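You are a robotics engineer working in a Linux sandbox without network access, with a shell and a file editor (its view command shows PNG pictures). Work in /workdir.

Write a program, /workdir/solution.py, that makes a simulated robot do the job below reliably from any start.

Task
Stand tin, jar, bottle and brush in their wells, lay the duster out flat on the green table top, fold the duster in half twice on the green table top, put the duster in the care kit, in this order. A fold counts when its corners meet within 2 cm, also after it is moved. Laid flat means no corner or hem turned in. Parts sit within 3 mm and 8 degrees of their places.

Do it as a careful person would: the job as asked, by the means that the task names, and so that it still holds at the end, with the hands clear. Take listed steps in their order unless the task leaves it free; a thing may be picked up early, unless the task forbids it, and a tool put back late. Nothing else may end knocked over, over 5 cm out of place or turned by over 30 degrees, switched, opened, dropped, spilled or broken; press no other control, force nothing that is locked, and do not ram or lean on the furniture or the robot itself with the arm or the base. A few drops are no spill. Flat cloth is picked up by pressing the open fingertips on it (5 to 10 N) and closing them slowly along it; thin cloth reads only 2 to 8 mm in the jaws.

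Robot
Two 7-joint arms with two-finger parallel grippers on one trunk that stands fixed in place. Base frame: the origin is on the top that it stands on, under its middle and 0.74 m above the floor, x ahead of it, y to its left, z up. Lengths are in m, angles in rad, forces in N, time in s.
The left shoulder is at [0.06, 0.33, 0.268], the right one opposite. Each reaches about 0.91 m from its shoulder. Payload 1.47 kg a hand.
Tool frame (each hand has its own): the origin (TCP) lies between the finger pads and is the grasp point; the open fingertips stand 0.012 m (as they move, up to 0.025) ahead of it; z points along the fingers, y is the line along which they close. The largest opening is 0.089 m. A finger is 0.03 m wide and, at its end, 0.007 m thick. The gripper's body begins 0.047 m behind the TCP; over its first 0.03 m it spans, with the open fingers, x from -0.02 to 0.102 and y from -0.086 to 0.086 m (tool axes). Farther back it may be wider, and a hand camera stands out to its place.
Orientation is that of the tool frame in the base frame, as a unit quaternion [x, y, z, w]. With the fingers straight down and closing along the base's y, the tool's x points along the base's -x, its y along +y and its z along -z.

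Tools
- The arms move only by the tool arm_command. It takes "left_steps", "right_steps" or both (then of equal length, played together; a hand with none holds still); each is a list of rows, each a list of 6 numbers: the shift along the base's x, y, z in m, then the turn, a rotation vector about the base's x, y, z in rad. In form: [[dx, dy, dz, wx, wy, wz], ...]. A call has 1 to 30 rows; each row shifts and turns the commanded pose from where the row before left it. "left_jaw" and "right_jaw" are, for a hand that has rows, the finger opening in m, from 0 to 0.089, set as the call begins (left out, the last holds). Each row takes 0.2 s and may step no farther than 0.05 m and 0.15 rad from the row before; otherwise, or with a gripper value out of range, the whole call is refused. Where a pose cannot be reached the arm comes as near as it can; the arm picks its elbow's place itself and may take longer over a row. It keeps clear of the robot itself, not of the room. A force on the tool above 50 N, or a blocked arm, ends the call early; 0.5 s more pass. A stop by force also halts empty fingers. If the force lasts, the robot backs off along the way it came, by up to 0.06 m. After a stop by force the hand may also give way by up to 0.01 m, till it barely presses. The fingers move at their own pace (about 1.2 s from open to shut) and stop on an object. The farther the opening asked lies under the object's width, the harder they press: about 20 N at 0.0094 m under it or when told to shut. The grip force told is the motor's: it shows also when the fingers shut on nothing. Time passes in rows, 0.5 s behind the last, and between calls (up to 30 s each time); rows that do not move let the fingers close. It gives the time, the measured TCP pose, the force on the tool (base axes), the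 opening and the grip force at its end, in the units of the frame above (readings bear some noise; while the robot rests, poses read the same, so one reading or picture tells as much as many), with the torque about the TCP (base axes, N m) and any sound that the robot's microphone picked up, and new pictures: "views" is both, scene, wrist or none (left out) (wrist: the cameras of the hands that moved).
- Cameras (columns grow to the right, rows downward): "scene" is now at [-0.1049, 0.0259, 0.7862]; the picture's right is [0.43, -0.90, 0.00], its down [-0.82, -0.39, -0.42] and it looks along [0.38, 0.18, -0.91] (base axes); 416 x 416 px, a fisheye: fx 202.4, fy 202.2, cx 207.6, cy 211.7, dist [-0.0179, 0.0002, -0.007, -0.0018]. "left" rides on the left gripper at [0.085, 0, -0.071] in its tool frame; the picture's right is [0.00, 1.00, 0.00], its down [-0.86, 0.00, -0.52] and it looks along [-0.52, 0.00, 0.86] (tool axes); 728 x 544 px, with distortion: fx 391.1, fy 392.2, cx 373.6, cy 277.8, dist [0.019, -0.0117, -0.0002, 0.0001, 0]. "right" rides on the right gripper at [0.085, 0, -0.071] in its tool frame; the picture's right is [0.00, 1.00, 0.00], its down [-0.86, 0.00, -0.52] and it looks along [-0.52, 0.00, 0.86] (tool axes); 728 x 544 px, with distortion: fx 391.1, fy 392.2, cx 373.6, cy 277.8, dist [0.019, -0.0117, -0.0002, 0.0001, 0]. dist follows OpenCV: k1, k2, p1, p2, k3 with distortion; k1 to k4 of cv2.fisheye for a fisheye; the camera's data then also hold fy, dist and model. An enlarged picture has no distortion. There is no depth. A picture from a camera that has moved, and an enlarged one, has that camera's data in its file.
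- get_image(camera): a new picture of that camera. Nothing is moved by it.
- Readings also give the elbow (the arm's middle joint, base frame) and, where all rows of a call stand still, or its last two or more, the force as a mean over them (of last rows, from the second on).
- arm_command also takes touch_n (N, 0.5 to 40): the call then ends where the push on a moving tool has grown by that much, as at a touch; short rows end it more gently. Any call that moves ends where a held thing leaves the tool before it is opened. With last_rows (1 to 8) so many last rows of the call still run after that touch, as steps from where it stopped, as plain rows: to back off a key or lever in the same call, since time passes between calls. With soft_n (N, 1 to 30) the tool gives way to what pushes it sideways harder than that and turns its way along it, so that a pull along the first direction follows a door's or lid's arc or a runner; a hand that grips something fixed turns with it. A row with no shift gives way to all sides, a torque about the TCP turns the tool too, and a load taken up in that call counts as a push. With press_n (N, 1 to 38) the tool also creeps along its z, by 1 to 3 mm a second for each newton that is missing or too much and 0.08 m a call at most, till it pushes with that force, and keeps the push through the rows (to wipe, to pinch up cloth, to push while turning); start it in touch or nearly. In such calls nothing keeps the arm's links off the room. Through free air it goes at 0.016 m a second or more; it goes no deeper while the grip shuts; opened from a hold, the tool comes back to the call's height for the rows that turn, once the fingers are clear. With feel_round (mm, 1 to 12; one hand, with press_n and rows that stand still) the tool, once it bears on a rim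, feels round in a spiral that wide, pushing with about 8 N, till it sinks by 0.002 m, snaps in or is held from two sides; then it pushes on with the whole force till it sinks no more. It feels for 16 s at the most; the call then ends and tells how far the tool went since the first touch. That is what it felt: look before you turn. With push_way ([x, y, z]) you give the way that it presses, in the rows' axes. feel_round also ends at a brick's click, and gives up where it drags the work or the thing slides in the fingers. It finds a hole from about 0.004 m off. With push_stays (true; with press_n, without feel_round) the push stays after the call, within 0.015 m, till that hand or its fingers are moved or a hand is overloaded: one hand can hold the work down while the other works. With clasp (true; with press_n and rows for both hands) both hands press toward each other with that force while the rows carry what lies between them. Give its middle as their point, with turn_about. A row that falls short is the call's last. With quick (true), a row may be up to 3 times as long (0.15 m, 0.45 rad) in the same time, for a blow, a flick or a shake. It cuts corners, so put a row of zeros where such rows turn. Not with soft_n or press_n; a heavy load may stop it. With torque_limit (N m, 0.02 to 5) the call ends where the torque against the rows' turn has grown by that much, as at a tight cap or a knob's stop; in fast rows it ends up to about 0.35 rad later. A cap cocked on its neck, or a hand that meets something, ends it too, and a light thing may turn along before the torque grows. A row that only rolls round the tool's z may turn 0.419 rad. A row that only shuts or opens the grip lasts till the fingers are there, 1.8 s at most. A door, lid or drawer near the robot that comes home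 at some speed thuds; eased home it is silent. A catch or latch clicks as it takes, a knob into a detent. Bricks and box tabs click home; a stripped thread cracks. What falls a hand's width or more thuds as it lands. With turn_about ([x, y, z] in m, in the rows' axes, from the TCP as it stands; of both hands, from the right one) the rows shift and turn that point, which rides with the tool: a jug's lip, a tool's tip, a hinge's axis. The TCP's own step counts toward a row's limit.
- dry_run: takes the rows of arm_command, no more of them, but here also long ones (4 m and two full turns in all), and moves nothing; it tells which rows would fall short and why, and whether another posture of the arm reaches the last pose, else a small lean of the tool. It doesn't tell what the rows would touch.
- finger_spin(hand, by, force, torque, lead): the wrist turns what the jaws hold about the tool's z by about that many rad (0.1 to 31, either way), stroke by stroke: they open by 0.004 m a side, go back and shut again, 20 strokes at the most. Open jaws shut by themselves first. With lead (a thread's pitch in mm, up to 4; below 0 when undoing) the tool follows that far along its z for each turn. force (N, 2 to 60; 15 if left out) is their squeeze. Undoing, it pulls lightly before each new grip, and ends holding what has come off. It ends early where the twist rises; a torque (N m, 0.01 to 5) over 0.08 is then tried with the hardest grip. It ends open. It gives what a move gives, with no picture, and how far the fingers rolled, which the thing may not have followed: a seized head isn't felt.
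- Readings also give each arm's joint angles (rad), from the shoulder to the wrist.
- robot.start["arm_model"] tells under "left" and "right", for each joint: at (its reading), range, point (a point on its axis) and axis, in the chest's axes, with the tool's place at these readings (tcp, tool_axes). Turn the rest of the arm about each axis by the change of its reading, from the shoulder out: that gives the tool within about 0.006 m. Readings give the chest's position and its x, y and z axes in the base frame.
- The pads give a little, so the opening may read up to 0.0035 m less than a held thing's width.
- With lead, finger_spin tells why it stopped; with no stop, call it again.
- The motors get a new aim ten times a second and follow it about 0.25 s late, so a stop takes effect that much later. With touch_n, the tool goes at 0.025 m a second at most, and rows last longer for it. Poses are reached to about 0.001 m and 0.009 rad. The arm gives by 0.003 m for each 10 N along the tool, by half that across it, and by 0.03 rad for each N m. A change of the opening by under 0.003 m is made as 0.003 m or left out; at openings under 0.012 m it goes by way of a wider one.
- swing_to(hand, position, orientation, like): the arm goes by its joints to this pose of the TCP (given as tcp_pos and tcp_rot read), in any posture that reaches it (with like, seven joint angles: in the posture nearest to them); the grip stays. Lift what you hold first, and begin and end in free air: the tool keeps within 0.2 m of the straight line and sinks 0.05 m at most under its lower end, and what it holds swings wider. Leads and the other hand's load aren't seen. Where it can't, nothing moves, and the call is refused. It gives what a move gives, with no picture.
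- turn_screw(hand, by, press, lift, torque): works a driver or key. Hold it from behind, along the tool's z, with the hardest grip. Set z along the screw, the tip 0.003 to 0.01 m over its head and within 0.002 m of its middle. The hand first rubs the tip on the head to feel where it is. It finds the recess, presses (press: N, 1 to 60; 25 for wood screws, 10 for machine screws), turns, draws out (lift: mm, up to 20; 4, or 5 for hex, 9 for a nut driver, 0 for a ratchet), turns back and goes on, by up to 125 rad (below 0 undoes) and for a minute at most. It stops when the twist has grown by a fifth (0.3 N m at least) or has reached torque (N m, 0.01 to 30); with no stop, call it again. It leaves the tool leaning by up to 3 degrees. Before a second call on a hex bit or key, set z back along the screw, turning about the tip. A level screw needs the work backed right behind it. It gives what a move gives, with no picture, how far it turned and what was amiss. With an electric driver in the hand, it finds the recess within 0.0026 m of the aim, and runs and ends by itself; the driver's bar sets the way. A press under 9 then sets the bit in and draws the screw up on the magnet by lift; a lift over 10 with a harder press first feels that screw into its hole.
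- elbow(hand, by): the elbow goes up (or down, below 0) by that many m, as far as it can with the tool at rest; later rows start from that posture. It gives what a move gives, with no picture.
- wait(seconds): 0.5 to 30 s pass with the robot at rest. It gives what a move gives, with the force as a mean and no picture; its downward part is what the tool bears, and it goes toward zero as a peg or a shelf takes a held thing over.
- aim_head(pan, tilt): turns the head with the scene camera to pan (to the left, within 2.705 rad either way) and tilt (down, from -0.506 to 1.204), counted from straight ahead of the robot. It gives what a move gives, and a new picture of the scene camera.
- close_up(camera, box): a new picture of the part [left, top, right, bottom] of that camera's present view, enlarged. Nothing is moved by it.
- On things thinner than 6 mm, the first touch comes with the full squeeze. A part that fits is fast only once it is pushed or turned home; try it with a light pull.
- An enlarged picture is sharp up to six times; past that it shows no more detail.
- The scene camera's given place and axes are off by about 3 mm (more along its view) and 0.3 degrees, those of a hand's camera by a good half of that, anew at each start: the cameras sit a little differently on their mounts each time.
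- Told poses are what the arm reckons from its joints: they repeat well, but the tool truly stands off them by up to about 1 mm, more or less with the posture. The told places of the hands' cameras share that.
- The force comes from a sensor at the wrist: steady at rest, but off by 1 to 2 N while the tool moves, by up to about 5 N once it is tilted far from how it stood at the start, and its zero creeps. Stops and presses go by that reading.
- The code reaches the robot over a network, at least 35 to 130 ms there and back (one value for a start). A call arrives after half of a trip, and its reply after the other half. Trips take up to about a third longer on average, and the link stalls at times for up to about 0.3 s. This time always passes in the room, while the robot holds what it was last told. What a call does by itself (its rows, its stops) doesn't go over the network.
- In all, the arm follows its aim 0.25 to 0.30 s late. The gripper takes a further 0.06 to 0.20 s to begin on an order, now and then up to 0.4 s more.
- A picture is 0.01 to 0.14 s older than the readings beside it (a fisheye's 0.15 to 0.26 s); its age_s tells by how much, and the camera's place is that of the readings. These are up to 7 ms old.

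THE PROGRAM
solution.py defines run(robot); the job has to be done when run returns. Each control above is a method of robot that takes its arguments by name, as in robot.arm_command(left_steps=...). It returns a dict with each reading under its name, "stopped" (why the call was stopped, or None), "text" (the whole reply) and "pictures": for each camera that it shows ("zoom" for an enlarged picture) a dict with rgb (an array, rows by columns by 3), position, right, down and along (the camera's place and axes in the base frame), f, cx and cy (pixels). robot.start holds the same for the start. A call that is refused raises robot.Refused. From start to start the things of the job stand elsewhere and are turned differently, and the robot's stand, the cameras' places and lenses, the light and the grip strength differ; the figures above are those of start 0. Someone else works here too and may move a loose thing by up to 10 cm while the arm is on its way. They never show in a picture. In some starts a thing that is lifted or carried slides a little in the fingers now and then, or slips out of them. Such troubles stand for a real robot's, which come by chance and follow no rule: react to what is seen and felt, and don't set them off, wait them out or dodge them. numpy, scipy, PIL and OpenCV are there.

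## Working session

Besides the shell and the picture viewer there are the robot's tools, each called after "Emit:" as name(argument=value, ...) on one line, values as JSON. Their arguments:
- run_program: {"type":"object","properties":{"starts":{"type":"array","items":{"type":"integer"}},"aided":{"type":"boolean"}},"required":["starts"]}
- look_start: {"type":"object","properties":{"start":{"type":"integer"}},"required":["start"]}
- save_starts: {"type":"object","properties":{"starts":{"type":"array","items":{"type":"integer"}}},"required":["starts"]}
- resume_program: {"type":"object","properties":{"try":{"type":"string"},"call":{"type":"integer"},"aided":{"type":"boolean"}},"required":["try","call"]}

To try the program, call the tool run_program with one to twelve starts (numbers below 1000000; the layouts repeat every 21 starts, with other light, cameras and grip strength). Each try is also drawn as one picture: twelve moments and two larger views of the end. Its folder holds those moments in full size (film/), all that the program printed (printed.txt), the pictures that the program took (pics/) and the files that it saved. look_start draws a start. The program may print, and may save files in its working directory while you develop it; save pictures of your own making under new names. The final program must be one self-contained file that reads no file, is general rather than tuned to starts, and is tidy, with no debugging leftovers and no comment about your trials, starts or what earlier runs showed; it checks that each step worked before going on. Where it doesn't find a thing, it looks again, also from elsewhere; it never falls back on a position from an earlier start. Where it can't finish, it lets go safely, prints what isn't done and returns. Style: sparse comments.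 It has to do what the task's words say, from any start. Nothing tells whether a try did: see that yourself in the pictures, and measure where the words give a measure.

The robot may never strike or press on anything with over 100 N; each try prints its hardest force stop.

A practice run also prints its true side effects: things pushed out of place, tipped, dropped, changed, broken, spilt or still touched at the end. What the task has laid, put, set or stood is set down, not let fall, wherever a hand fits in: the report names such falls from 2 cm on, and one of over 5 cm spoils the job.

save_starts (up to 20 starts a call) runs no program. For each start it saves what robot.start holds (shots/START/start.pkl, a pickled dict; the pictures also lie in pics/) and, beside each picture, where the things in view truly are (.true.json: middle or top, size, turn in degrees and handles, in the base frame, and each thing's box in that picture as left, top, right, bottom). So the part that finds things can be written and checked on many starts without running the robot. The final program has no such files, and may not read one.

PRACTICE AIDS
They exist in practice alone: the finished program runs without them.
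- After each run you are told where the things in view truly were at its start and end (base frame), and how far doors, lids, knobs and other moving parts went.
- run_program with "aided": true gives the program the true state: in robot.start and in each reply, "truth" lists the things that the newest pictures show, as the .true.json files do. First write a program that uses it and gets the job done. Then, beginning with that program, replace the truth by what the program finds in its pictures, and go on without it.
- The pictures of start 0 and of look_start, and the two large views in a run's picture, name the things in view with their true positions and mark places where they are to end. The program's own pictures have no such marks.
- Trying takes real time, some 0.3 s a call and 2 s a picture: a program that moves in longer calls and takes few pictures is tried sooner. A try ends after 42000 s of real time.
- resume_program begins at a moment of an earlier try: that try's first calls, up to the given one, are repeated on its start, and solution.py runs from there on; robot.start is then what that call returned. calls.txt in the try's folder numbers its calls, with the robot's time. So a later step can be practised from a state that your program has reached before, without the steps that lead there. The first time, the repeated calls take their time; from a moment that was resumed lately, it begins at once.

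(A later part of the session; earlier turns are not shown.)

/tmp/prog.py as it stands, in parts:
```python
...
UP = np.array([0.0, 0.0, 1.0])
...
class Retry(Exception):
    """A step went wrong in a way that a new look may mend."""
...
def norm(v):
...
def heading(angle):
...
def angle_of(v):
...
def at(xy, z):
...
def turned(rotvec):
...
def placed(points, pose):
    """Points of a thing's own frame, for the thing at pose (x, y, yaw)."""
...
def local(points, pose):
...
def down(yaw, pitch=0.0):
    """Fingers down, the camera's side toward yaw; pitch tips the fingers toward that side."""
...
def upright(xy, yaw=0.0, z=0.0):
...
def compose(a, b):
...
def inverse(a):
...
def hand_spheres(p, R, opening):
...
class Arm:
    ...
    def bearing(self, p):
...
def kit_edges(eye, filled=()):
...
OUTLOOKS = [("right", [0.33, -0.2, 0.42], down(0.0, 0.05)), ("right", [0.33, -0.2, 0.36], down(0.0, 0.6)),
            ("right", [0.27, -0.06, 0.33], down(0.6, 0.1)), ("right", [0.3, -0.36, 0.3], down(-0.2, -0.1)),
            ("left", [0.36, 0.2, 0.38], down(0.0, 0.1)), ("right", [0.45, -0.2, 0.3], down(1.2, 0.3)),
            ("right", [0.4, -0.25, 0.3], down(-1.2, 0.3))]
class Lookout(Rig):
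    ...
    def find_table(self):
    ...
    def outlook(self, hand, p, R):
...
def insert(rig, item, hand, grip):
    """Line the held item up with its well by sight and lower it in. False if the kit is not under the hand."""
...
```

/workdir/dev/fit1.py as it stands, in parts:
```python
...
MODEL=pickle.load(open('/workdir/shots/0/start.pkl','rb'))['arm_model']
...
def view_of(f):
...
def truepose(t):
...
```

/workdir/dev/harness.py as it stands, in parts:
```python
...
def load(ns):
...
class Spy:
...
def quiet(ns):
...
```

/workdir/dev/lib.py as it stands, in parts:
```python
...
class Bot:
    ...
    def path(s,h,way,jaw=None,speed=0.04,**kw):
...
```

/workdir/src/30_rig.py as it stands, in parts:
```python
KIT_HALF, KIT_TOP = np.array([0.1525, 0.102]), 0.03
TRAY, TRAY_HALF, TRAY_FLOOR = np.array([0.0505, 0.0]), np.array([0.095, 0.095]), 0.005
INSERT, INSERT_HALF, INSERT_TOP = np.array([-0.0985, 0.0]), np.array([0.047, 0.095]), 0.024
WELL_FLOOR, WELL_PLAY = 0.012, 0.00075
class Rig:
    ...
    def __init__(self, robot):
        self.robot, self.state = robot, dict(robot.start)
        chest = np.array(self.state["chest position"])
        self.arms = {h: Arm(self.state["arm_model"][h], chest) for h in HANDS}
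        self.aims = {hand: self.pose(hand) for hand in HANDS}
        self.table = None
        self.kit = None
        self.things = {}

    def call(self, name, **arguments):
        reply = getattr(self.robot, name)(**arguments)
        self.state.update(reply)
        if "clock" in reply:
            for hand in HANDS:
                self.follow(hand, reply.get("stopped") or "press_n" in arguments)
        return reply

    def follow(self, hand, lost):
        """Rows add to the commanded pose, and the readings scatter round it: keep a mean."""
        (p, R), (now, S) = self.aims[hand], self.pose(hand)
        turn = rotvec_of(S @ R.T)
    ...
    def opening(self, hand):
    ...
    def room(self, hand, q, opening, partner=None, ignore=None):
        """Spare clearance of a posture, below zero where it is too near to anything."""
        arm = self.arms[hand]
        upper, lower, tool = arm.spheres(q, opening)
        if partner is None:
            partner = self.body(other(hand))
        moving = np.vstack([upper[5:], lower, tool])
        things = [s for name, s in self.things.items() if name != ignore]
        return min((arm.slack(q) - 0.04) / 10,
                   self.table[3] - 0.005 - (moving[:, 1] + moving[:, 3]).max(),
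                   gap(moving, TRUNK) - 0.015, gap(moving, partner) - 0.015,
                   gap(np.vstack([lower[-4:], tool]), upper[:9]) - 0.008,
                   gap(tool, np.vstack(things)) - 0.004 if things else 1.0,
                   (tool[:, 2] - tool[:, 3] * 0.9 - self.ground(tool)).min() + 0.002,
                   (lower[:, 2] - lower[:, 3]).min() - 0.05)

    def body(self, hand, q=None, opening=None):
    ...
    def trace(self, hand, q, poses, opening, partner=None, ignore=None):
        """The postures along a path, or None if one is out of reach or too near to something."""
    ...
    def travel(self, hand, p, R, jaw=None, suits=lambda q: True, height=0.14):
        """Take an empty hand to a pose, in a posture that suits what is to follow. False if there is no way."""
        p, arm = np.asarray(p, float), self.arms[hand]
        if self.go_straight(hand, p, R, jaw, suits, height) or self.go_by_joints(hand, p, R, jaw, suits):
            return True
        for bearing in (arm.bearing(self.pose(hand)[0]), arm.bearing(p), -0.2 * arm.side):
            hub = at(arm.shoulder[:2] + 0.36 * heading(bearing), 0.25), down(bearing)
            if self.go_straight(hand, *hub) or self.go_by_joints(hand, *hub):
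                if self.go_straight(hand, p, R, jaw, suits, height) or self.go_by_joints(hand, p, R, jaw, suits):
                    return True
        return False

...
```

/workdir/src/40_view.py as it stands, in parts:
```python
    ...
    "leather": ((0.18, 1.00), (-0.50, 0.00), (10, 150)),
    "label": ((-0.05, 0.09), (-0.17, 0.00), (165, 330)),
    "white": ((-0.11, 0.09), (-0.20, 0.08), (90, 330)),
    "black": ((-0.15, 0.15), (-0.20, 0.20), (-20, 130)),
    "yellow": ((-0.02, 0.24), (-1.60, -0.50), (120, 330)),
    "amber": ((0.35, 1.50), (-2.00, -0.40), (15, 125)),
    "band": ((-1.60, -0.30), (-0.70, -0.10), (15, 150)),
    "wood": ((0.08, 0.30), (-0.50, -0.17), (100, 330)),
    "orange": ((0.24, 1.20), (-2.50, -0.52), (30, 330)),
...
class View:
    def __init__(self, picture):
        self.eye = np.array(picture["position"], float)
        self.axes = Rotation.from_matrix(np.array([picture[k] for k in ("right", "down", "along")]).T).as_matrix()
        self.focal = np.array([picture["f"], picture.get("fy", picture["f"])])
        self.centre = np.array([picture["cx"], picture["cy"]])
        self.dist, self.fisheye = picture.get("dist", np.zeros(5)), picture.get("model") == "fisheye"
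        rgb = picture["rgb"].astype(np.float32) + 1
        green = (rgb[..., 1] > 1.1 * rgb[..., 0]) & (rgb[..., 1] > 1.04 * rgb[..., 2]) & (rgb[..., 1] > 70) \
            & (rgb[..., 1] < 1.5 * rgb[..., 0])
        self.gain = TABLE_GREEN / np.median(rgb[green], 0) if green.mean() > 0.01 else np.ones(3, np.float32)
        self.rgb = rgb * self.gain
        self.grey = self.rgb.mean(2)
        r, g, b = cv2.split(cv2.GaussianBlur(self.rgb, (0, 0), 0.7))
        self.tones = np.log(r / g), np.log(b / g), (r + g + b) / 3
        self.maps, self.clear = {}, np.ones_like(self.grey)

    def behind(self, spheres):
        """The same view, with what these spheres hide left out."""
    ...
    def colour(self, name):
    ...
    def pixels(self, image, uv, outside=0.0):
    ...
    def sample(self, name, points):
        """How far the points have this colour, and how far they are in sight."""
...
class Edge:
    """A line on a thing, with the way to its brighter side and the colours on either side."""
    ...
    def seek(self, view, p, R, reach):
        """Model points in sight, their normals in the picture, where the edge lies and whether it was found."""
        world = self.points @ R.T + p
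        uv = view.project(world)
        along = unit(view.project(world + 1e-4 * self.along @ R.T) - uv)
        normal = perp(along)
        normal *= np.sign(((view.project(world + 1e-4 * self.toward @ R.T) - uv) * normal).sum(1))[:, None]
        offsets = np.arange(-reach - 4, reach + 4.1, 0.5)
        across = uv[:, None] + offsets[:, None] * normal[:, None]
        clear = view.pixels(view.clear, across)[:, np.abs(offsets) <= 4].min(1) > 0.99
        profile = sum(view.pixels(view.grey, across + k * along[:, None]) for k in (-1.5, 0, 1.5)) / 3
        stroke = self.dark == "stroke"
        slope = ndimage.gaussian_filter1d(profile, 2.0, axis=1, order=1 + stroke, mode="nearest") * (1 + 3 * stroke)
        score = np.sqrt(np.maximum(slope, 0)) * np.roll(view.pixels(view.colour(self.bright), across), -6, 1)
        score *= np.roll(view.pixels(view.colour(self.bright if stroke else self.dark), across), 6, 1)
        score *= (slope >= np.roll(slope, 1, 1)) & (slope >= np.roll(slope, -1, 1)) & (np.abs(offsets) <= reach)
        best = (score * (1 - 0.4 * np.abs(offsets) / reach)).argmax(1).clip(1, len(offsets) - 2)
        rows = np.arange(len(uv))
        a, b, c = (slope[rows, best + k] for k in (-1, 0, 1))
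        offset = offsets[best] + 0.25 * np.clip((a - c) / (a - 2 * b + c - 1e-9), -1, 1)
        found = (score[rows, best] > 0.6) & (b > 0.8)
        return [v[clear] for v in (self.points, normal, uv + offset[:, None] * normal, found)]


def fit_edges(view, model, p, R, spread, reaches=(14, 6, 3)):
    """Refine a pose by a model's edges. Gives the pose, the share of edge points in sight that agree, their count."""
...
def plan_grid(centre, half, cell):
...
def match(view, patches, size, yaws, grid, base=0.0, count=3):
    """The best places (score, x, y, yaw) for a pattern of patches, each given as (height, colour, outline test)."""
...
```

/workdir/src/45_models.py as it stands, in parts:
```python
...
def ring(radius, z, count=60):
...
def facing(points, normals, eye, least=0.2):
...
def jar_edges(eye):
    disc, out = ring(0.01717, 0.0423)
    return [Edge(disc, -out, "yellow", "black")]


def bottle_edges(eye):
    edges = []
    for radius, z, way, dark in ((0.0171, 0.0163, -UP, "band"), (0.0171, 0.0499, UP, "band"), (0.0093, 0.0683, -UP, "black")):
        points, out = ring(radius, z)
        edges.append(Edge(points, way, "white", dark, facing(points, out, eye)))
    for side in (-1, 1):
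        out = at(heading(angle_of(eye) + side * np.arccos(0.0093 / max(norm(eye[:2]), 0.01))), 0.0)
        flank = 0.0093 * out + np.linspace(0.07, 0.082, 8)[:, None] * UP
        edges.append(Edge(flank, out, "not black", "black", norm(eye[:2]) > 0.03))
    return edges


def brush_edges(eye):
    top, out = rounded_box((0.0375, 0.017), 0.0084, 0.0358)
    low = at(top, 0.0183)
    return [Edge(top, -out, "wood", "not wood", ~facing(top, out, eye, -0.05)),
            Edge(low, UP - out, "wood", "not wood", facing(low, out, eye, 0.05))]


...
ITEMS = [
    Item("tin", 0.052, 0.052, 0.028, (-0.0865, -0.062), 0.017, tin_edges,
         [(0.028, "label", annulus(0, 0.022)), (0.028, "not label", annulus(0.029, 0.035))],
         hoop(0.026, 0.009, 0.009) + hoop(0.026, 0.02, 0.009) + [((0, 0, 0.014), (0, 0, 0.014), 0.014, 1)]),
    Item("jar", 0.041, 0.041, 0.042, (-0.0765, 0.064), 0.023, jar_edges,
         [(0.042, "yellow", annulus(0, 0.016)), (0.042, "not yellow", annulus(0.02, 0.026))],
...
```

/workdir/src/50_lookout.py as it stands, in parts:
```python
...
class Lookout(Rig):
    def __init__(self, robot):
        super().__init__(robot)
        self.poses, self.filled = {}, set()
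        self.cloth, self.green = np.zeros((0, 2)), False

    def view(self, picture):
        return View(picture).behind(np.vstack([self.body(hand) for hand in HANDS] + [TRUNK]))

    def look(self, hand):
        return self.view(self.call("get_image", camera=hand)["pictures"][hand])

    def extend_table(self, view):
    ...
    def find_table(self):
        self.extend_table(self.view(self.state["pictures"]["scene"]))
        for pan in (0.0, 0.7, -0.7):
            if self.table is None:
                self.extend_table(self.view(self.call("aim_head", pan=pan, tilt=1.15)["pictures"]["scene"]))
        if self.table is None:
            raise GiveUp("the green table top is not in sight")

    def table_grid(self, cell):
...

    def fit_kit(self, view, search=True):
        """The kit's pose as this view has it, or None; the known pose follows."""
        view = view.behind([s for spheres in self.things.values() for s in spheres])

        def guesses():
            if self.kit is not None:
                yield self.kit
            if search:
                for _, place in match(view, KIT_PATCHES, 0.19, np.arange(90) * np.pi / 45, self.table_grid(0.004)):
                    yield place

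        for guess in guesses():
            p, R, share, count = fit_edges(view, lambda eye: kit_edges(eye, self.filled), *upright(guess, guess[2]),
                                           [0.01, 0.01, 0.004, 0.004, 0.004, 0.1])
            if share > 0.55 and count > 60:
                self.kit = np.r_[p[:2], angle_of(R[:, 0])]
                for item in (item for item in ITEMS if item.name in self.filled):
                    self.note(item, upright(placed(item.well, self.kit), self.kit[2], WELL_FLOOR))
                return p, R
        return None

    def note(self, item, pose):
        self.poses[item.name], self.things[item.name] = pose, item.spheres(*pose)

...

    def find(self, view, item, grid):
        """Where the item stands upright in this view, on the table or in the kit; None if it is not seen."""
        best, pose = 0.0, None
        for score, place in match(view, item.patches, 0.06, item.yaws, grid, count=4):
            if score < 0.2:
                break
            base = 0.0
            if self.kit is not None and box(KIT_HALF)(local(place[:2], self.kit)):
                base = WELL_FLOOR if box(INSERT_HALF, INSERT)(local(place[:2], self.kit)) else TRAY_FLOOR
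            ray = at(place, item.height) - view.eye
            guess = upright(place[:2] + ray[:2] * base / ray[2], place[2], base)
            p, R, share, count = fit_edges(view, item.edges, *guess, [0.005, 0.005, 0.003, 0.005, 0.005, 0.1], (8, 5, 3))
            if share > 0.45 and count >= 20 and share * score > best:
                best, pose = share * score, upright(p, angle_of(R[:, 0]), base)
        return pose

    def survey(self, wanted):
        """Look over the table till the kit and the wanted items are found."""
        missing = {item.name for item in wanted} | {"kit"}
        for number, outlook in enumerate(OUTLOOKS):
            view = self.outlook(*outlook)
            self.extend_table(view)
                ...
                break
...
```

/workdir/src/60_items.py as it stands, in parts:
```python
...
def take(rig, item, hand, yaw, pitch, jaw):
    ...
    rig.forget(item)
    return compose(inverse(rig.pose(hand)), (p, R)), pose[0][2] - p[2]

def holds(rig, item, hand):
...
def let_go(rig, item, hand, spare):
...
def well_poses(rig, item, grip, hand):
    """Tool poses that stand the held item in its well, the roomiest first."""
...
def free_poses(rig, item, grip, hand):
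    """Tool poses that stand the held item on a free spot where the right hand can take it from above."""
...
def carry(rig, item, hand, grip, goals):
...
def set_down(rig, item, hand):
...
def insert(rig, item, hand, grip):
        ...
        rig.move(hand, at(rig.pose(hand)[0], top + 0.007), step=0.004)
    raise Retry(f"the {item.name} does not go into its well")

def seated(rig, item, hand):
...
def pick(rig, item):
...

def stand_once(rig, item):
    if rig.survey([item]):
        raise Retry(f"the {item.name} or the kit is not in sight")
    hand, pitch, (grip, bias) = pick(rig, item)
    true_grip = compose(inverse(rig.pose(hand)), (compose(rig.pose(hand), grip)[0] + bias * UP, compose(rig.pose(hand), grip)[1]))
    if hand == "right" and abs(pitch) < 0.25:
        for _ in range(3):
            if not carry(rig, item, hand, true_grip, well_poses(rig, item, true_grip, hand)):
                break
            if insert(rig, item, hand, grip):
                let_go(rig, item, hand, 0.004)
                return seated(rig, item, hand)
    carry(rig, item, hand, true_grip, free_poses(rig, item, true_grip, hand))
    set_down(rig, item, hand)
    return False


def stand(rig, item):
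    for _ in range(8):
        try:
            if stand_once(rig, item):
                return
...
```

```bash
cd /workdir; grep -v '^      q' runs/011_start17/trace.txt | grep -v get_image | grep -v '## tin err' | grep -B3 -A1 -i 'force' | cut -c1-330 | head -24; python dev/fit1.py runs/011_start17/rec/{012,014}_right.png $(ls runs/011_start1/rec/*right.png | tail -2)
```

```text
[109 t=134.0 143s] arm_command {'right_jaw': 0.074} R n=20 p=[0.1336, -0.2335, 0.1954] F=[0.0, -0.2, 0.2] o=0.074/0.1
      > right hand out of reach, approached as far as the arm can: row 10 (row 10: the arm would meet the robot's body; short by 0.01 m and 0.035 rad) | heard: thud
[110 t=136.6 145s] swing_to {} R n=0 p=[-0.0985, -0.1843, 0.1759] F=[1.5, -0.6, 0.5] o=0.074/0.1
      > stopped (right hand): the force on the tool passed its limit at 60 N (the readings are from after the stop); the commanded pose is now the measured one
[111 t=137.7 146s] swing_to {} R n=0 p=[-0.1055, -0.1902, 0.1733] F=[0.3, 0.0, -0.1] o=0.074/0.0
      > stopped (right hand): the force on the tool passed its limit at 66 N (the readings are from after the stop); the commanded pose is now the measured one
[112 t=139.1 147s] swing_to {} R n=0 p=[-0.1114, -0.1968, 0.1713] F=[-0.4, -0.6, 0.5] o=0.074/0.0
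      > stopped (right hand): the force on the tool passed its limit at 70 N (the readings are from after the stop); the commanded pose is now the measured one
[113 t=140.9 148s] arm_command {} R n=2 p=[-0.1117, -0.1978, 0.2397] F=[-0.1, -0.3, 0.2] o=0.074/0.1
[114 t=142.3 149s] swing_to {} R n=0 p=[-0.1319, -0.2089, 0.2398] F=[-0.1, -0.1, 0.3] o=0.074/0.2
[115 t=143.7 150s] arm_command {'right_jaw': 0.074} R n=4 p=[-0.1443, -0.2019, 0.1985] F=[-0.1, -0.2, -0.5] o=0.074/0.2
      > stopped in row 4 (right hand): the force on the tool passed its limit at 68 N (the readings are from after the stop); the commanded pose is now the measured one
[116 t=144.8 151s] arm_command {'right_jaw': 0.074} R n=3 p=[-0.1469, -0.1961, 0.195] F=[0.0, -0.6, -0.2] o=0.074/0.1
      > stopped in row 3 (right hand): the force on the tool passed its limit at 55 N (the readings are from after the stop); the commanded pose is now the measured one
[117 t=145.8 152s] swing_to {} R n=0 p=[-0.144, -0.1989, 0.1999] F=[-4.6, 12.3, 40.2] o=0.074/0.1
--
[122 t=152.1 156s] arm_command {'right_jaw': 0.074} R n=4 p=[-0.1319, -0.21, 0.1147] F=[-0.1, -0.2, 0.2] o=0.074/0.1
## the tin is not where it was
[124 t=153.7 158s] arm_command {} R n=24 p=[-0.1019, -0.2169, 0.1563] F=[-0.2, 0.2, 0.3] o=0.074/0.0
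      > stopped in row 5 (right hand): the force on the tool passed its limit at 52 N (the readings are from after the stop); the commanded pose is now the measured one
[125 t=154.8 159s] arm_command {} R n=5 p=[-0.1136, -0.214, 0.1599] F=[-0.3, 0.3, 0.9] o=0.074/0.2
      > stopped in row 3 (right hand): the force on the tool passed its limit at 60 N (the readings are from after the stop); the commanded pose is now the measured one
[126 t=155.7 159s] arm_command {} R n=1 p=[-0.1131, -0.2143, 0.1696] F=[-0.2, 0.0, 0.1] o=0.074/0.0
[127 t=156.9 160s] swing_to {} R n=0 p=[-0.1552, -0.1956, 0.2051] F=[-0.3, -0.1, 0.3] o=0.074/0.1
17/rec/012_right.png tin | kit [3.7 1.6 6. ] 0.90 246 | tin [2.2 1.3 6. ] 0.96 52 | jar [0. 0. 0.] 0.00 0 | bottle [0. 0. 0.] 0.00 0 | brush [0. 0. 0.] 0.00 0
17/rec/014_right.png tin | kit [3.4 1.5 5.8] 0.92 239 | tin [1.9 1.4 6. ] 0.95 52 | jar [0. 0. 0.] 0.00 0 | bottle [0. 0. 0.] 0.00 0 | brush [0. 0. 0.] 0.00 0
t1/rec/127_right.png brush | kit [-0.8  1.7  0.5] 0.94 258 | tin [-1.   0.5  0. ] 1.00 28 | jar [-0.6  1.2  1.7] 0.80 48 | bottle [-1.6  0.9  0.2] 0.63 56 | brush [-1.7  1.1  0.1] 1.00 101
t1/rec/129_right.png brush | kit [-6.  -9.7  5.7] 0.67 64 | tin [0. 0. 0.] 0.00 0 | jar [0. 0. 0.] 0.00 0 | bottle [0.9 1.2 0.8] 0.71 62 | brush [0.7 0.8 1.2] 0.34 34
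```

View /workdir/viz/m.png

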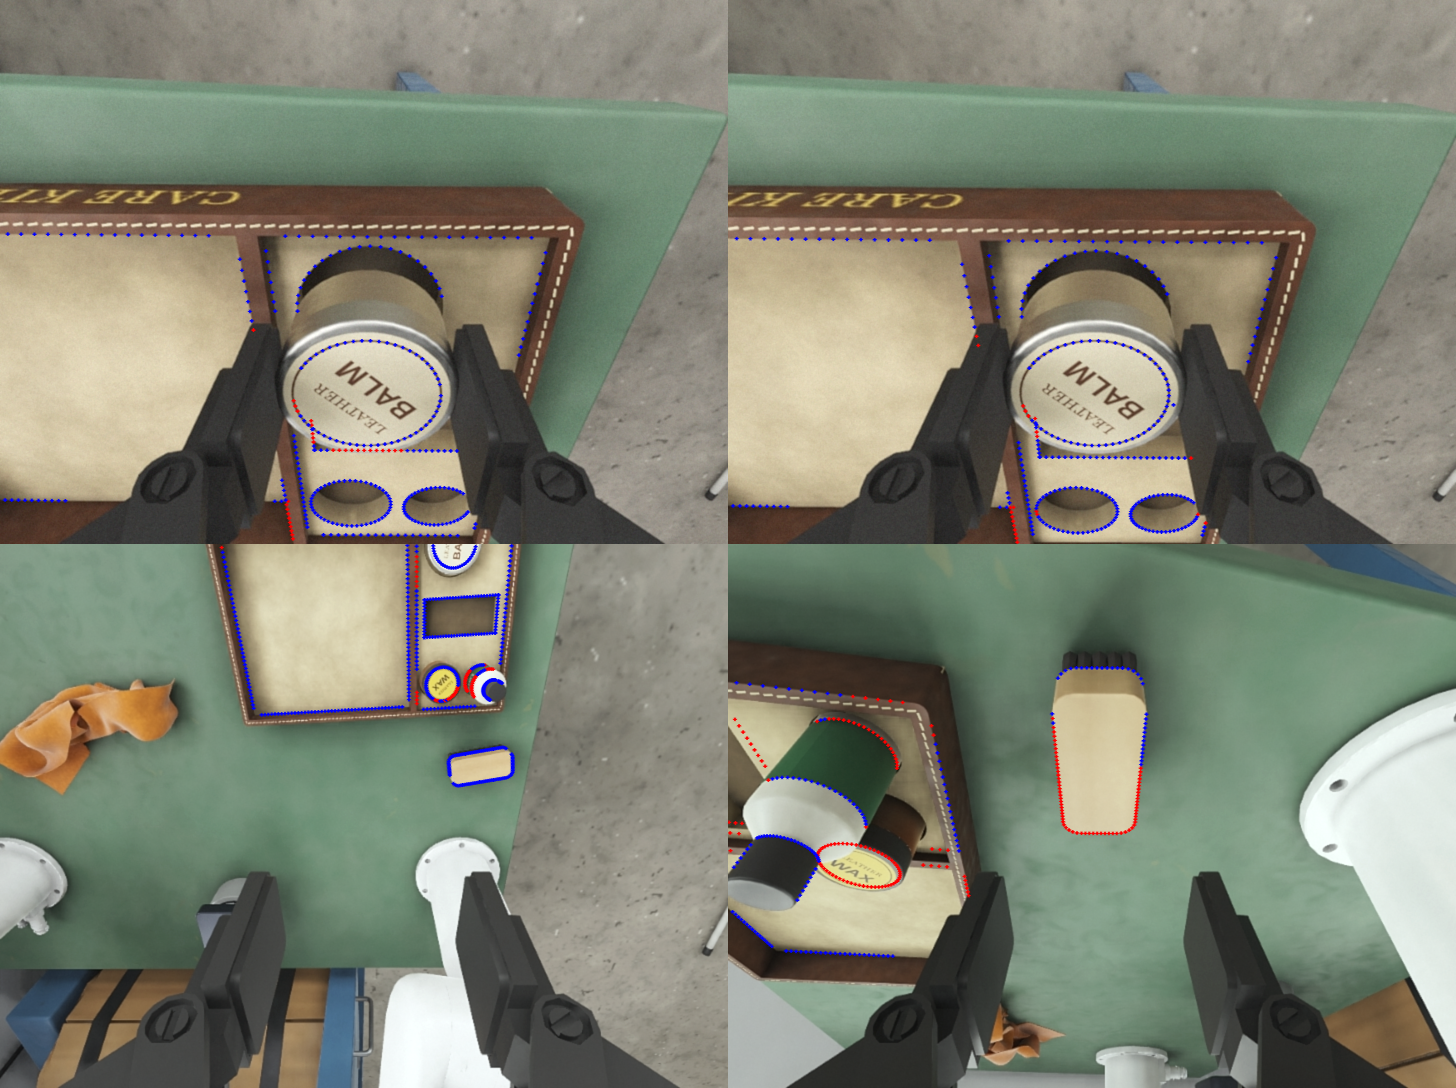

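```bash
cd /workdir; grep -v '^      q' runs/011_start1/trace.txt | grep -v get_image | grep -B4 -A3 slipped | cut -c1-250; python - <<'E'
import sys; sys.path.insert(0,'/workdir/dev')
from fit1 import *
v,st,tag=view_of('runs/011_start1/rec/129_right.png')
for name,uv in dict(brush=(372,250),brush2=(372,280),jar=(110,315),jarlid=(172,335),rim=(240,300),cream=(150,385),cap=(30,340)).items(): print(name,[round(float(t[uv[1],uv[0]]),2) for t in v.tones])
for f in sorted(glob.glob('runs/011_start1/rec/*.pkl'))[:6]:
    st=pickle.load(open(f,'rb'))[1]; print(f[-13:],[(t['centre'],t['tilt']) for t in st['truth'] if 'tin' in t['name']])
E
```

```text
## took tin right 1.1 0.0 0.074
[11 t=23.4 20s] arm_command {} R n=22 p=[0.2101, -0.108, 0.0778] F=[0.0, 0.2, -0.4] o=0.042/0.1
      > stopped in row 6 (right hand): the held thing left the tool; the commanded pose is now the measured one
[12 t=24.8 21s] arm_command {} R n=4 p=[0.2099, -0.1079, 0.1499] F=[-0.3, -0.1, -0.2] o=0.042/0.0
## the tin slipped from the fingers
[13 t=27.1 22s] arm_command {} R n=8 p=[0.3303, -0.2001, 0.4201] F=[0.3, 0.3, -0.8] o=0.042/0.0
[15 t=30.9 26s] arm_command {'right_jaw': 0.074} R n=10 p=[0.1931, -0.085, 0.1149] F=[0.1, 0.0, -0.2] o=0.074/0.1
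[17 t=32.0 27s] arm_command {} R n=2 p=[0.1932, -0.0892, 0.0699] F=[-0.1, 0.0, -0.3] o=0.074/0.0
brush [0.05, -0.19, 199.87]
brush2 [0.05, -0.18, 198.7]
jar [0.0, -0.23, 207.77]
jarlid [-0.02, -0.03, 158.02]
rim [0.15, -0.2, 47.62]
cream [0.02, -0.19, 195.6]
cap [-0.03, -0.02, 144.76]
003_right.pkl [([0.185, -0.089, 0.014], 0)]
005_right.pkl [([0.185, -0.089, 0.014], 0)]
008_right.pkl [([0.185, -0.089, 0.014], 0)]
010_right.pkl [([0.184, -0.088, 0.014], 0)]
014_right.pkl [([0.196, -0.087, 0.014], 0)]
016_right.pkl [([0.196, -0.087, 0.014], 0)]
```

```bash
cd /workdir; python - <<'E'
s=open('src/40_view.py').read()
s=s.replace('''    def __init__(self, picture):
        self.eye = np.array(picture["position"], float)
        self.axes = Rotation.from_matrix(np.array([picture[k] for k in ("right", "down", "along")]).T).as_matrix()
''','''    def __init__(self, picture, mount=np.zeros(6)):
        axes = Rotation.from_matrix(np.array([picture[k] for k in ("right", "down", "along")]).T).as_matrix()
        self.eye, self.axes = picture["position"] + axes @ mount[:3], axes @ turned(mount[3:])
''')
s=s.replace('"wood": ((0.08, 0.30), (-0.50, -0.17), (100, 330))','"wood": ((0.01, 0.30), (-0.50, -0.12), (100, 330))')
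s=s.replace('"yellow": ((-0.02, 0.24), (-1.60, -0.50), (120, 330))','"yellow": ((-0.04, 0.24), (-1.60, -0.36), (105, 330))')
s=s.replace('"black": ((-0.15, 0.15), (-0.20, 0.20), (-20, 130))','"black": ((-0.15, 0.15), (-0.20, 0.20), (-20, 145))')
s=s.replace('"label": ((-0.05, 0.09), (-0.17, 0.00), (165, 330))','"label": ((-0.07, 0.09), (-0.17, 0.02), (150, 330))')
open('src/40_view.py','w').write(s)

s=open('src/30_rig.py').read()
s=s.replace('''                self.follow(hand, reply.get("stopped") or "press_n" in arguments)
''','''                self.follow(hand, reply.get("stopped") or "press_n" in arguments)
        if "passed its limit" in reply["text"]:
            hand = "left" if "(left hand)" in reply["text"] else "right"
            self.things[f"bump {len(self.things)}"] = hand_spheres(*self.pose(hand), self.opening(hand))
            raise Retry(f"the {hand} hand met something")
''')
s=s.replace('''                   self.table[3] - 0.005 - (moving[:, 1] + moving[:, 3]).max(),
''','''                   self.table[3] - 0.005 - (moving[:, 1] + moving[:, 3]).max(),
                   (tool[:, :2] - tool[:, 3:] - [-0.06, min(self.table[2], -0.4) - 0.11]).min(),
                   self.table[1] + 0.12 - (tool[:, 0] + tool[:, 3]).max(),
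''')
open('src/30_rig.py','w').write(s)

s=open('src/50_lookout.py').read()
s=s.replace('''    def view(self, picture):
        return View(picture).behind(np.vstack([self.body(hand) for hand in HANDS] + [TRUNK]))

    def look(self, hand):
        return self.view(self.call("get_image", camera=hand)["pictures"][hand])
''','''    def view(self, reply, camera):
        view = View(reply["pictures"][camera], self.mounts.get(camera, np.zeros(6)))
        return view.behind(np.vstack([self.body(hand) for hand in HANDS] + [TRUNK]))

    def look(self, camera):
        return self.view(self.call("get_image", camera=camera), camera)
''')
s=s.replace('self.view(self.state["pictures"]["scene"])','self.view(self.state, "scene")').replace('self.view(self.call("aim_head", pan=pan, tilt=1.15)["pictures"]["scene"])','self.view(self.call("aim_head", pan=pan, tilt=1.15), "scene")')
s=s.replace("self.poses, self.filled = {}, set()","self.poses, self.filled, self.mounts = {}, set(), {}")
a=s.index('    def fit_kit('); b=s.index('    def note(')
s=s[:a]+'''    def fit_kit(self, view):
        """The kit's pose as this view has it, or None; the known pose follows."""
        view = view.behind([s for spheres in self.things.values() for s in spheres])

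        def guesses():
            if self.kit is not None:
                yield self.kit
            for _, place in match(view, KIT_PATCHES, 0.19, np.arange(90) * np.pi / 45, self.table_grid(0.004)):
                yield place

        best = None, None, 0.6, 0
        for guess in guesses():
            fit = fit_edges(view, lambda eye: kit_edges(eye, self.filled), *upright(guess, guess[2]),
                            [0.01, 0.01, 0.005, 0.005, 0.005, 0.1], (16, 16, 8, 4, 3))
            if fit[2] > best[2] and fit[3] > 60:
                best = fit
            if best[2] > 0.8:
                break
        p, R = best[:2]
        if p is None:
            return None
        self.kit = np.r_[p[:2], angle_of(R[:, 0])]
        for item in (item for item in ITEMS if item.name in self.filled):
            self.note(item, upright(placed(item.well, self.kit), self.kit[2], WELL_FLOOR))
        return p, R

    def calibrate(self, hand, spot):
        """Find how the hand's camera sits on its mount, from views of the kit with the wrist turned."""
        corners, sightings = at(INSERT / 2 + 0.1 * heading(np.arange(4) * np.pi / 2).T, INSERT_TOP), []
        for turn in (0.0, 1.4, -1.4):
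            if self.travel(hand, at(spot, 0.19), down(self.arms[hand].bearing(spot) + turn)):
                view = self.look(hand)
                kit = self.fit_kit(view)
                if kit:
                    sightings.append((view, (corners @ kit[1].T + kit[0] - view.eye) @ view.axes))

        def misses(x):
            seen = [view.eye + (x[:3] + c @ turned(x[3:6]).T) @ view.axes.T for view, c in sightings]
            return np.r_[(np.array(seen) - placed(corners, x[6:])).ravel() / 0.0004, x[:6] / 0.003]

        if sightings:
            fit = least_squares(misses, np.r_[np.zeros(6), self.kit])
            print('mount', (fit.x[:6] * 1000).round(1), len(sightings), np.abs(fit.fun[:-6]).max())
            if np.abs(fit.fun[:-6]).max() < 4:
                self.mounts[hand], self.kit = fit.x[:6], fit.x[6:]

'''+s[b:]
a=s.index('    def find('); b=s.index('    def survey(')
s=s[:a]+'''    def find(self, view, item, grid):
        """Where the item stands upright in this view, on the table or in the kit; None if it is not seen."""
        best, pose = 0.0, None
        known = self.poses.get(item.name)
        places = match(view, item.patches, 0.06, item.yaws, grid, count=4)
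        for score, place in places + ([(0.5, np.r_[known[0][:2], angle_of(known[1][:, 0])])] if known else []):
            if score < 0.2 or place[0] < 0.0:
                continue
            base = 0.0
            if self.kit is not None and box(KIT_HALF)(local(place[:2], self.kit)):
                base = WELL_FLOOR if box(INSERT_HALF, INSERT)(local(place[:2], self.kit)) else TRAY_FLOOR
            ray = at(place, item.height) - view.eye
            guess = upright(place[:2] + ray[:2] * base / ray[2], place[2], base)
            p, R, share, count = fit_edges(view, item.edges, *guess, [0.005, 0.005, 0.003, 0.005, 0.005, 0.1], (10, 5, 3))
            if share > 0.6 and count >= 24 and share + 0.3 * score > best:
                best, pose = share + 0.3 * score, upright(p, angle_of(R[:, 0]), base)
        return pose

'''+s[b:]
open('src/50_lookout.py','w').write(s)

s=open('src/60_items.py').read()
s=s.replace("return compose(inverse(rig.pose(hand)), (p, R)), pose[0][2] - p[2]","return compose(inverse(rig.pose(hand)), (p, R))")
s=s.replace('''    raise Retry(f"the {item.name} does not go into its well")''','''    return False''')
a=s.index('def stand_once('); b=s.index('def stand(')
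s=s[:a]+'''def stand_once(rig, item):
    if rig.survey([item]):
        raise Retry(f"the {item.name} or the kit is not in sight")
    if "right" not in rig.mounts:
        rig.calibrate("right", placed(INSERT / 2, rig.kit))
    hand, pitch, grip = pick(rig, item)
    try:
        for _ in range(3 if hand == "right" and abs(pitch) < 0.25 else 0):
            if not carry(rig, item, hand, grip, well_poses(rig, item, grip, hand)):
                break
            if insert(rig, item, hand, grip):
                let_go(rig, item, hand, 0.004)
                return seated(rig, item, hand)
    finally:
        if holds(rig, item, hand):
            carry(rig, item, hand, grip, free_poses(rig, item, grip, hand))
            set_down(rig, item, hand)
    return False


'''+s[b:]
open('src/60_items.py','w').write(s)
E
cat > dev/find1.py <<'E'
import sys; sys.path.insert(0,'/workdir/dev')
from fit1 import *
class R_: pass
bad=0;n=0
for f in [f for pat in sys.argv[1:] for f in sorted(glob.glob(pat))]:
    v,st,tag=view_of(f); r=R_(); r.start={**st,'arm_model':MODEL}; g=Lookout(r)
    tr={t['name'].split()[-1]:t for t in st['truth'] if 'centre' in t}
    g.table=np.array([-.14,.59,-.45,.52]); s=''
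    if st['right_tcp_pos'][2]<0.3: continue
    k=g.fit_kit(v)
    if k is None or norm(k[0][:2]-tr['kit']['centre'][:2])>0.008: s+=' KIT'
    for it in ITEMS:
        p=g.find(v,it,g.table_grid(0.002)); n+=1
        if it.name not in tr: s+=f' {it.name}:absent'+('' if p is None else ' FALSE'); continue
        if p is None: s+=f" {it.name}:miss(seen {v.sample('white',np.array([tr[it.name]['centre']]))[1][0]:.0f})"
        elif norm(p[0][:2]-tr[it.name]['centre'][:2])>0.009: s+=f' {it.name}:WRONG{p[0]}'
    if s: print(f[5:-10],s)
print(n)
E
python dev/find1.py 'runs/008*/rec/00[0-8]_right.png' 'runs/011_start17/rec/*_right.png'
```

```text
008_start1/rec/004  jar:miss(seen 1)
008_start10/rec/003  jar:miss(seen 1)
008_start10/rec/006  jar:miss(seen 1)
008_start13/rec/004  jar:miss(seen 1)
008_start13/rec/007  bottle:miss(seen 0)
008_start14/rec/004  jar:miss(seen 1)
008_start14/rec/007  jar:miss(seen 1)
008_start17/rec/004  jar:miss(seen 1)
008_start17/rec/007  brush:WRONG[ 0.3816 -0.3059  0.012 ]
008_start19/rec/007  tin:miss(seen 0) jar:miss(seen 1) bottle:miss(seen 0)
008_start20/rec/004  jar:miss(seen 1)
008_start20/rec/007  tin:miss(seen 0) jar:miss(seen 1)
008_start29/rec/006  tin:miss(seen 0) brush:miss(seen 0)
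008_start3/rec/002  jar:miss(seen 1) bottle:miss(seen 1)
008_start3/rec/005  jar:miss(seen 0) bottle:miss(seen 1)
008_start4/rec/003  jar:miss(seen 1)
008_start7/rec/004  bottle:miss(seen 1)
008_start7/rec/007  bottle:miss(seen 1)
008_start9/rec/005  jar:miss(seen 1)
008_start9/rec/008  jar:miss(seen 0) bottle:miss(seen 1)
011_start17/rec/003  jar:miss(seen 1)
011_start17/rec/067  tin:miss(seen 1) jar:miss(seen 1) brush:WRONG[ 0.4548 -0.3108  0.012 ]
011_start17/rec/069  tin:miss(seen 1) jar:miss(seen 0) bottle:miss(seen 1) brush:miss(seen 0)
011_start17/rec/071  tin:miss(seen 1) brush:WRONG[ 0.3361 -0.3085  0.012 ]
011_start17/rec/073  tin:miss(seen 0)
011_start17/rec/079  KIT tin:miss(seen 1) jar:miss(seen 0) brush:miss(seen 0)
011_start17/rec/081  tin:miss(seen 1) brush:miss(seen 0)
011_start17/rec/083  tin:miss(seen 1) jar:miss(seen 1) brush:WRONG[ 0.455  -0.3107  0.012 ]
011_start17/rec/085  tin:miss(seen 1) jar:miss(seen 0) bottle:miss(seen 1) brush:miss(seen 0)
011_start17/rec/087  tin:miss(seen 1) brush:WRONG[ 0.3362 -0.3084  0.012 ]
011_start17/rec/095  KIT tin:miss(seen 1) jar:miss(seen 0) brush:WRONG[ 0.4991 -0.2947  0.    ]
011_start17/rec/097  tin:miss(seen 1) brush:miss(seen 0)
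011_start17/rec/099  tin:miss(seen 1) jar:miss(seen 1) brush:WRONG[ 0.4547 -0.311   0.012 ]
011_start17/rec/101  tin:miss(seen 1) jar:miss(seen 0) bottle:miss(seen 1) brush:WRONG[ 0.4724 -0.3241  0.012 ]
011_start17/rec/103  tin:miss(seen 1) brush:WRONG[ 0.3358 -0.3087  0.012 ]
011_start17/rec/105  tin:miss(seen 0)
011_start17/rec/151  tin:miss(seen 1) jar:miss(seen 1)
011_start17/rec/153  tin:miss(seen 1) brush:WRONG[ 0.472  -0.3246  0.012 ]
011_start17/rec/155  tin:miss(seen 1)
011_start17/rec/167  tin:miss(seen 1) jar:miss(seen 1)
011_start17/rec/169  tin:miss(seen 1) brush:WRONG[ 0.3809 -0.3057  0.012 ]
011_start17/rec/171  tin:miss(seen 1)
011_start17/rec/181  tin:miss(seen 1) jar:miss(seen 1)
011_start17/rec/183  tin:miss(seen 1) jar:miss(seen 0) brush:WRONG[ 0.472  -0.3247  0.012 ]
011_start17/rec/185  tin:miss(seen 1)
011_start17/rec/197  tin:miss(seen 1) jar:miss(seen 1)
011_start17/rec/199  tin:miss(seen 1) jar:miss(seen 0) brush:WRONG[ 0.4717 -0.3247  0.012 ]
011_start17/rec/201  tin:miss(seen 1)
208
```

```bash
cd /workdir; python - <<'E'
s=open('src/40_view.py').read()
s=s.replace('''    "wood": ((0.01, 0.30), (-0.50, -0.12), (100, 330)),
''','''    "wood": ((0.095, 0.30), (-0.50, -0.18), (100, 330)),
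    "tan": ((0.01, 0.30), (-0.50, -0.12), (100, 330)),
''')
s=s.replace('''        score = np.sqrt(np.maximum(slope, 0)) * np.roll(view.pixels(view.colour(self.bright), across), -6, 1)
        score *= np.roll(view.pixels(view.colour(self.bright if stroke else self.dark), across), 6, 1)
''','''        probe = int(np.clip(0.004 * view.focal[0] / norm(world[0] - view.eye), 4, 6))
        score = np.sqrt(np.maximum(slope, 0)) * np.roll(view.pixels(view.colour(self.bright), across), -probe, 1)
        score *= np.roll(view.pixels(view.colour(self.bright if stroke else self.dark), across), probe, 1)
''')
open('src/40_view.py','w').write(s)
s=open('src/45_models.py').read()
s=s.replace('"yellow", "black")]','"yellow", "not yellow")]')
s=s.replace('Edge(top, -out, "wood", "not wood"','Edge(top, -out, "tan", "not wood"').replace('Edge(low, UP - out, "wood", "not wood"','Edge(low, UP - out, "tan", "not wood"')
open('src/45_models.py','w').write(s)
E
python dev/find1.py 'runs/008*/rec/00[0-8]_right.png' 'runs/011_start17/rec/1[56]*_right.png' | grep -v 'seen 0)$'
python - <<'E'
import sys; sys.path.insert(0,'/workdir/dev')
from fit1 import *
for f,k in(('runs/011_start17/rec/151_right.png',0),('runs/011_start17/rec/155_right.png',0),('runs/008_start3/rec/002_right.png',2),('runs/008_start7/rec/004_right.png',2)):
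    v,st,tag=view_of(f); it=ITEMS[k]; t=[t for t in st['truth'] if it.name in t['name']][0]; print(t)
    print(match(v,it.patches,0.06,it.yaws,plan_grid([.25,0],.45,.002),count=5)); print(fit_edges(v,it.edges,*truepose(t),[.005,.005,.003,.005,.005,.1],(10,5,3))[2:],fit_edges(v,it.edges,*truepose(t),[.005,.005,.003,.005,.005,.1],(4,3,3))[2:])
E
```

```text
008_start1/rec/007  brush:miss(seen 1)
008_start10/rec/006  brush:miss(seen 1)
008_start14/rec/007  brush:miss(seen 1)
008_start19/rec/007  tin:miss(seen 0) bottle:miss(seen 0) brush:miss(seen 1)
008_start3/rec/002  bottle:miss(seen 1)
008_start3/rec/005  jar:miss(seen 0) bottle:miss(seen 1)
008_start7/rec/007  bottle:miss(seen 1)
008_start9/rec/008  jar:miss(seen 0) bottle:miss(seen 1)
011_start17/rec/151  tin:miss(seen 1)
011_start17/rec/155  tin:miss(seen 1)
011_start17/rec/167  tin:miss(seen 1)
116
{'name': 'balm tin', 'centre': [0.386, -0.143, 0.019], 'size': [0.052, 0.052, 0.028], 'yaw': -58.0, 'tilt': 180, 'foot_top_z': [0.005, 0.033]}
[(0.9809793829917908, array([ 0.386, -0.14 ,  0.   ])), (0.6120069622993469, array([-0.018,  0.336,  0.   ])), (0.6093875169754028, array([0.11 , 0.288, 0.   ])), (0.6003687381744385, array([ 0.084, -0.282,  0.   ])), (0.5934366583824158, array([ 0.114, -0.342,  0.   ]))]
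(0.18333333333333332, 11) (0.18333333333333332, 11)
{'name': 'balm tin', 'centre': [0.386, -0.143, 0.019], 'size': [0.052, 0.052, 0.028], 'yaw': -58.0, 'tilt': 180, 'foot_top_z': [0.005, 0.033]}
[(0.8853777050971985, array([ 0.384, -0.142,  0.   ])), (0.6597132682800293, array([-0.018, -0.324,  0.   ])), (0.6000660061836243, array([ 0.24 , -0.226,  0.   ])), (0.5825015902519226, array([ 0.062, -0.272,  0.   ])), (0.5750880837440491, array([ 0.11 , -0.296,  0.   ]))]
(0.2833333333333333, 17) (0.31666666666666665, 19)
{'name': 'lotion bottle', 'centre': [0.291, -0.199, 0.042], 'size': [0.034, 0.034, 0.084], 'yaw': 61.0, 'tilt': 0, 'foot_top_z': [0.0, 0.084]}
[(0.7895790934562683, array([ 0.29, -0.2 ,  0.  ])), (0.5153594017028809, array([ 0.252, -0.442,  0.   ])), (0.5079919695854187, array([ 0.292, -0.442,  0.   ])), (0.507584273815155, array([ 0.328, -0.442,  0.   ])), (0.5053536891937256, array([ 0.162, -0.442,  0.   ]))]
(0.6091954022988506, 53) (0.6091954022988506, 53)
{'name': 'lotion bottle', 'centre': [0.281, -0.176, 0.042], 'size': [0.034, 0.034, 0.084], 'yaw': 54.0, 'tilt': 0, 'foot_top_z': [0.0, 0.084]}
[(0.802345335483551, array([ 0.28 , -0.174,  0.   ])), (0.6298104524612427, array([ 0.1  , -0.442,  0.   ])), (0.5605422854423523, array([ 0.306, -0.44 ,  0.   ])), (0.511727511882782, array([ 0.35, -0.44,  0.  ])), (0.4940633177757263, array([ 0.196, -0.44 ,  0.   ]))]
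(0.6966292134831461, 62) (0.6966292134831461, 62)
```

```bash
cd /workdir; python - <<'E'
s=open('src/45_models.py').read()
a=s.index('def bottle_edges('); b=s.index('def brush_edges(')
s=s[:a]+'''def bottle_edges(eye):
    steep = norm(eye[:2]) < 0.25 * eye[2]
    neck, out = ring(0.0093, 0.0683, 40)
    edges = [Edge(neck, -UP, "white", "black", facing(neck, out, eye))]
    if steep:
        shoulder, out = ring(0.0171, 0.057)
        return edges + [Edge(shoulder, -out, "white", "not white")]
    for z, way in ((0.0163, -UP), (0.0499, UP)):
        points, out = ring(0.0171, z)
        edges.append(Edge(points, way, "white", "band", facing(points, out, eye, 0.4)))
    for side in (-1, 1):
        out = at(heading(angle_of(eye) + side * np.arccos(0.0093 / max(norm(eye[:2]), 0.01))), 0.0)
        edges.append(Edge(0.0093 * out + np.linspace(0.07, 0.08, 6)[:, None] * UP, out, "not black", "black"))
    return edges


'''+s[b:]
open('src/45_models.py','w').write(s)
E
python dev/find1.py 'runs/008*/rec/00[0-8]_right.png' | grep -v 'seen 0)$'
cat > dev/notes.sh <<'E'
#!/bin/bash
# usage: notes.sh run-prefix [grep-v pattern]
for d in /workdir/runs/$1_start*; do echo -n "== ${d##*_}: "; grep -E '^##|REFUSED|out of reach|thud|passed its|block' $d/trace.txt | grep -vE "${2:- err }" | sed 's/^## //' | cut -c1-${3:-90} | tr '\n' ';' | cut -c1-${4:-900}; echo; done
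E
chmod +x dev/notes.sh
cat > solution.py <<'E'
import sys; sys.path.insert(0,'/workdir/dev')
import harness; harness.load(globals())
def run(robot):
    robot=harness.Spy(robot); g=Lookout(robot)
    g.find_table()
    harness.quiet(globals())
    try:
        for item in ITEMS:
            robot.tag=item.name; stand(g,item)
    except GiveUp as e: print('GAVE UP',e)
    g.outlook(*OUTLOOKS[0])
E
```

```text
008_start1/rec/007  brush:miss(seen 1)
008_start10/rec/006  brush:miss(seen 1)
008_start14/rec/007  brush:miss(seen 1)
008_start19/rec/007  tin:miss(seen 0) bottle:miss(seen 0) brush:miss(seen 1)
008_start9/rec/008  jar:miss(seen 0) bottle:miss(seen 1)
96
```

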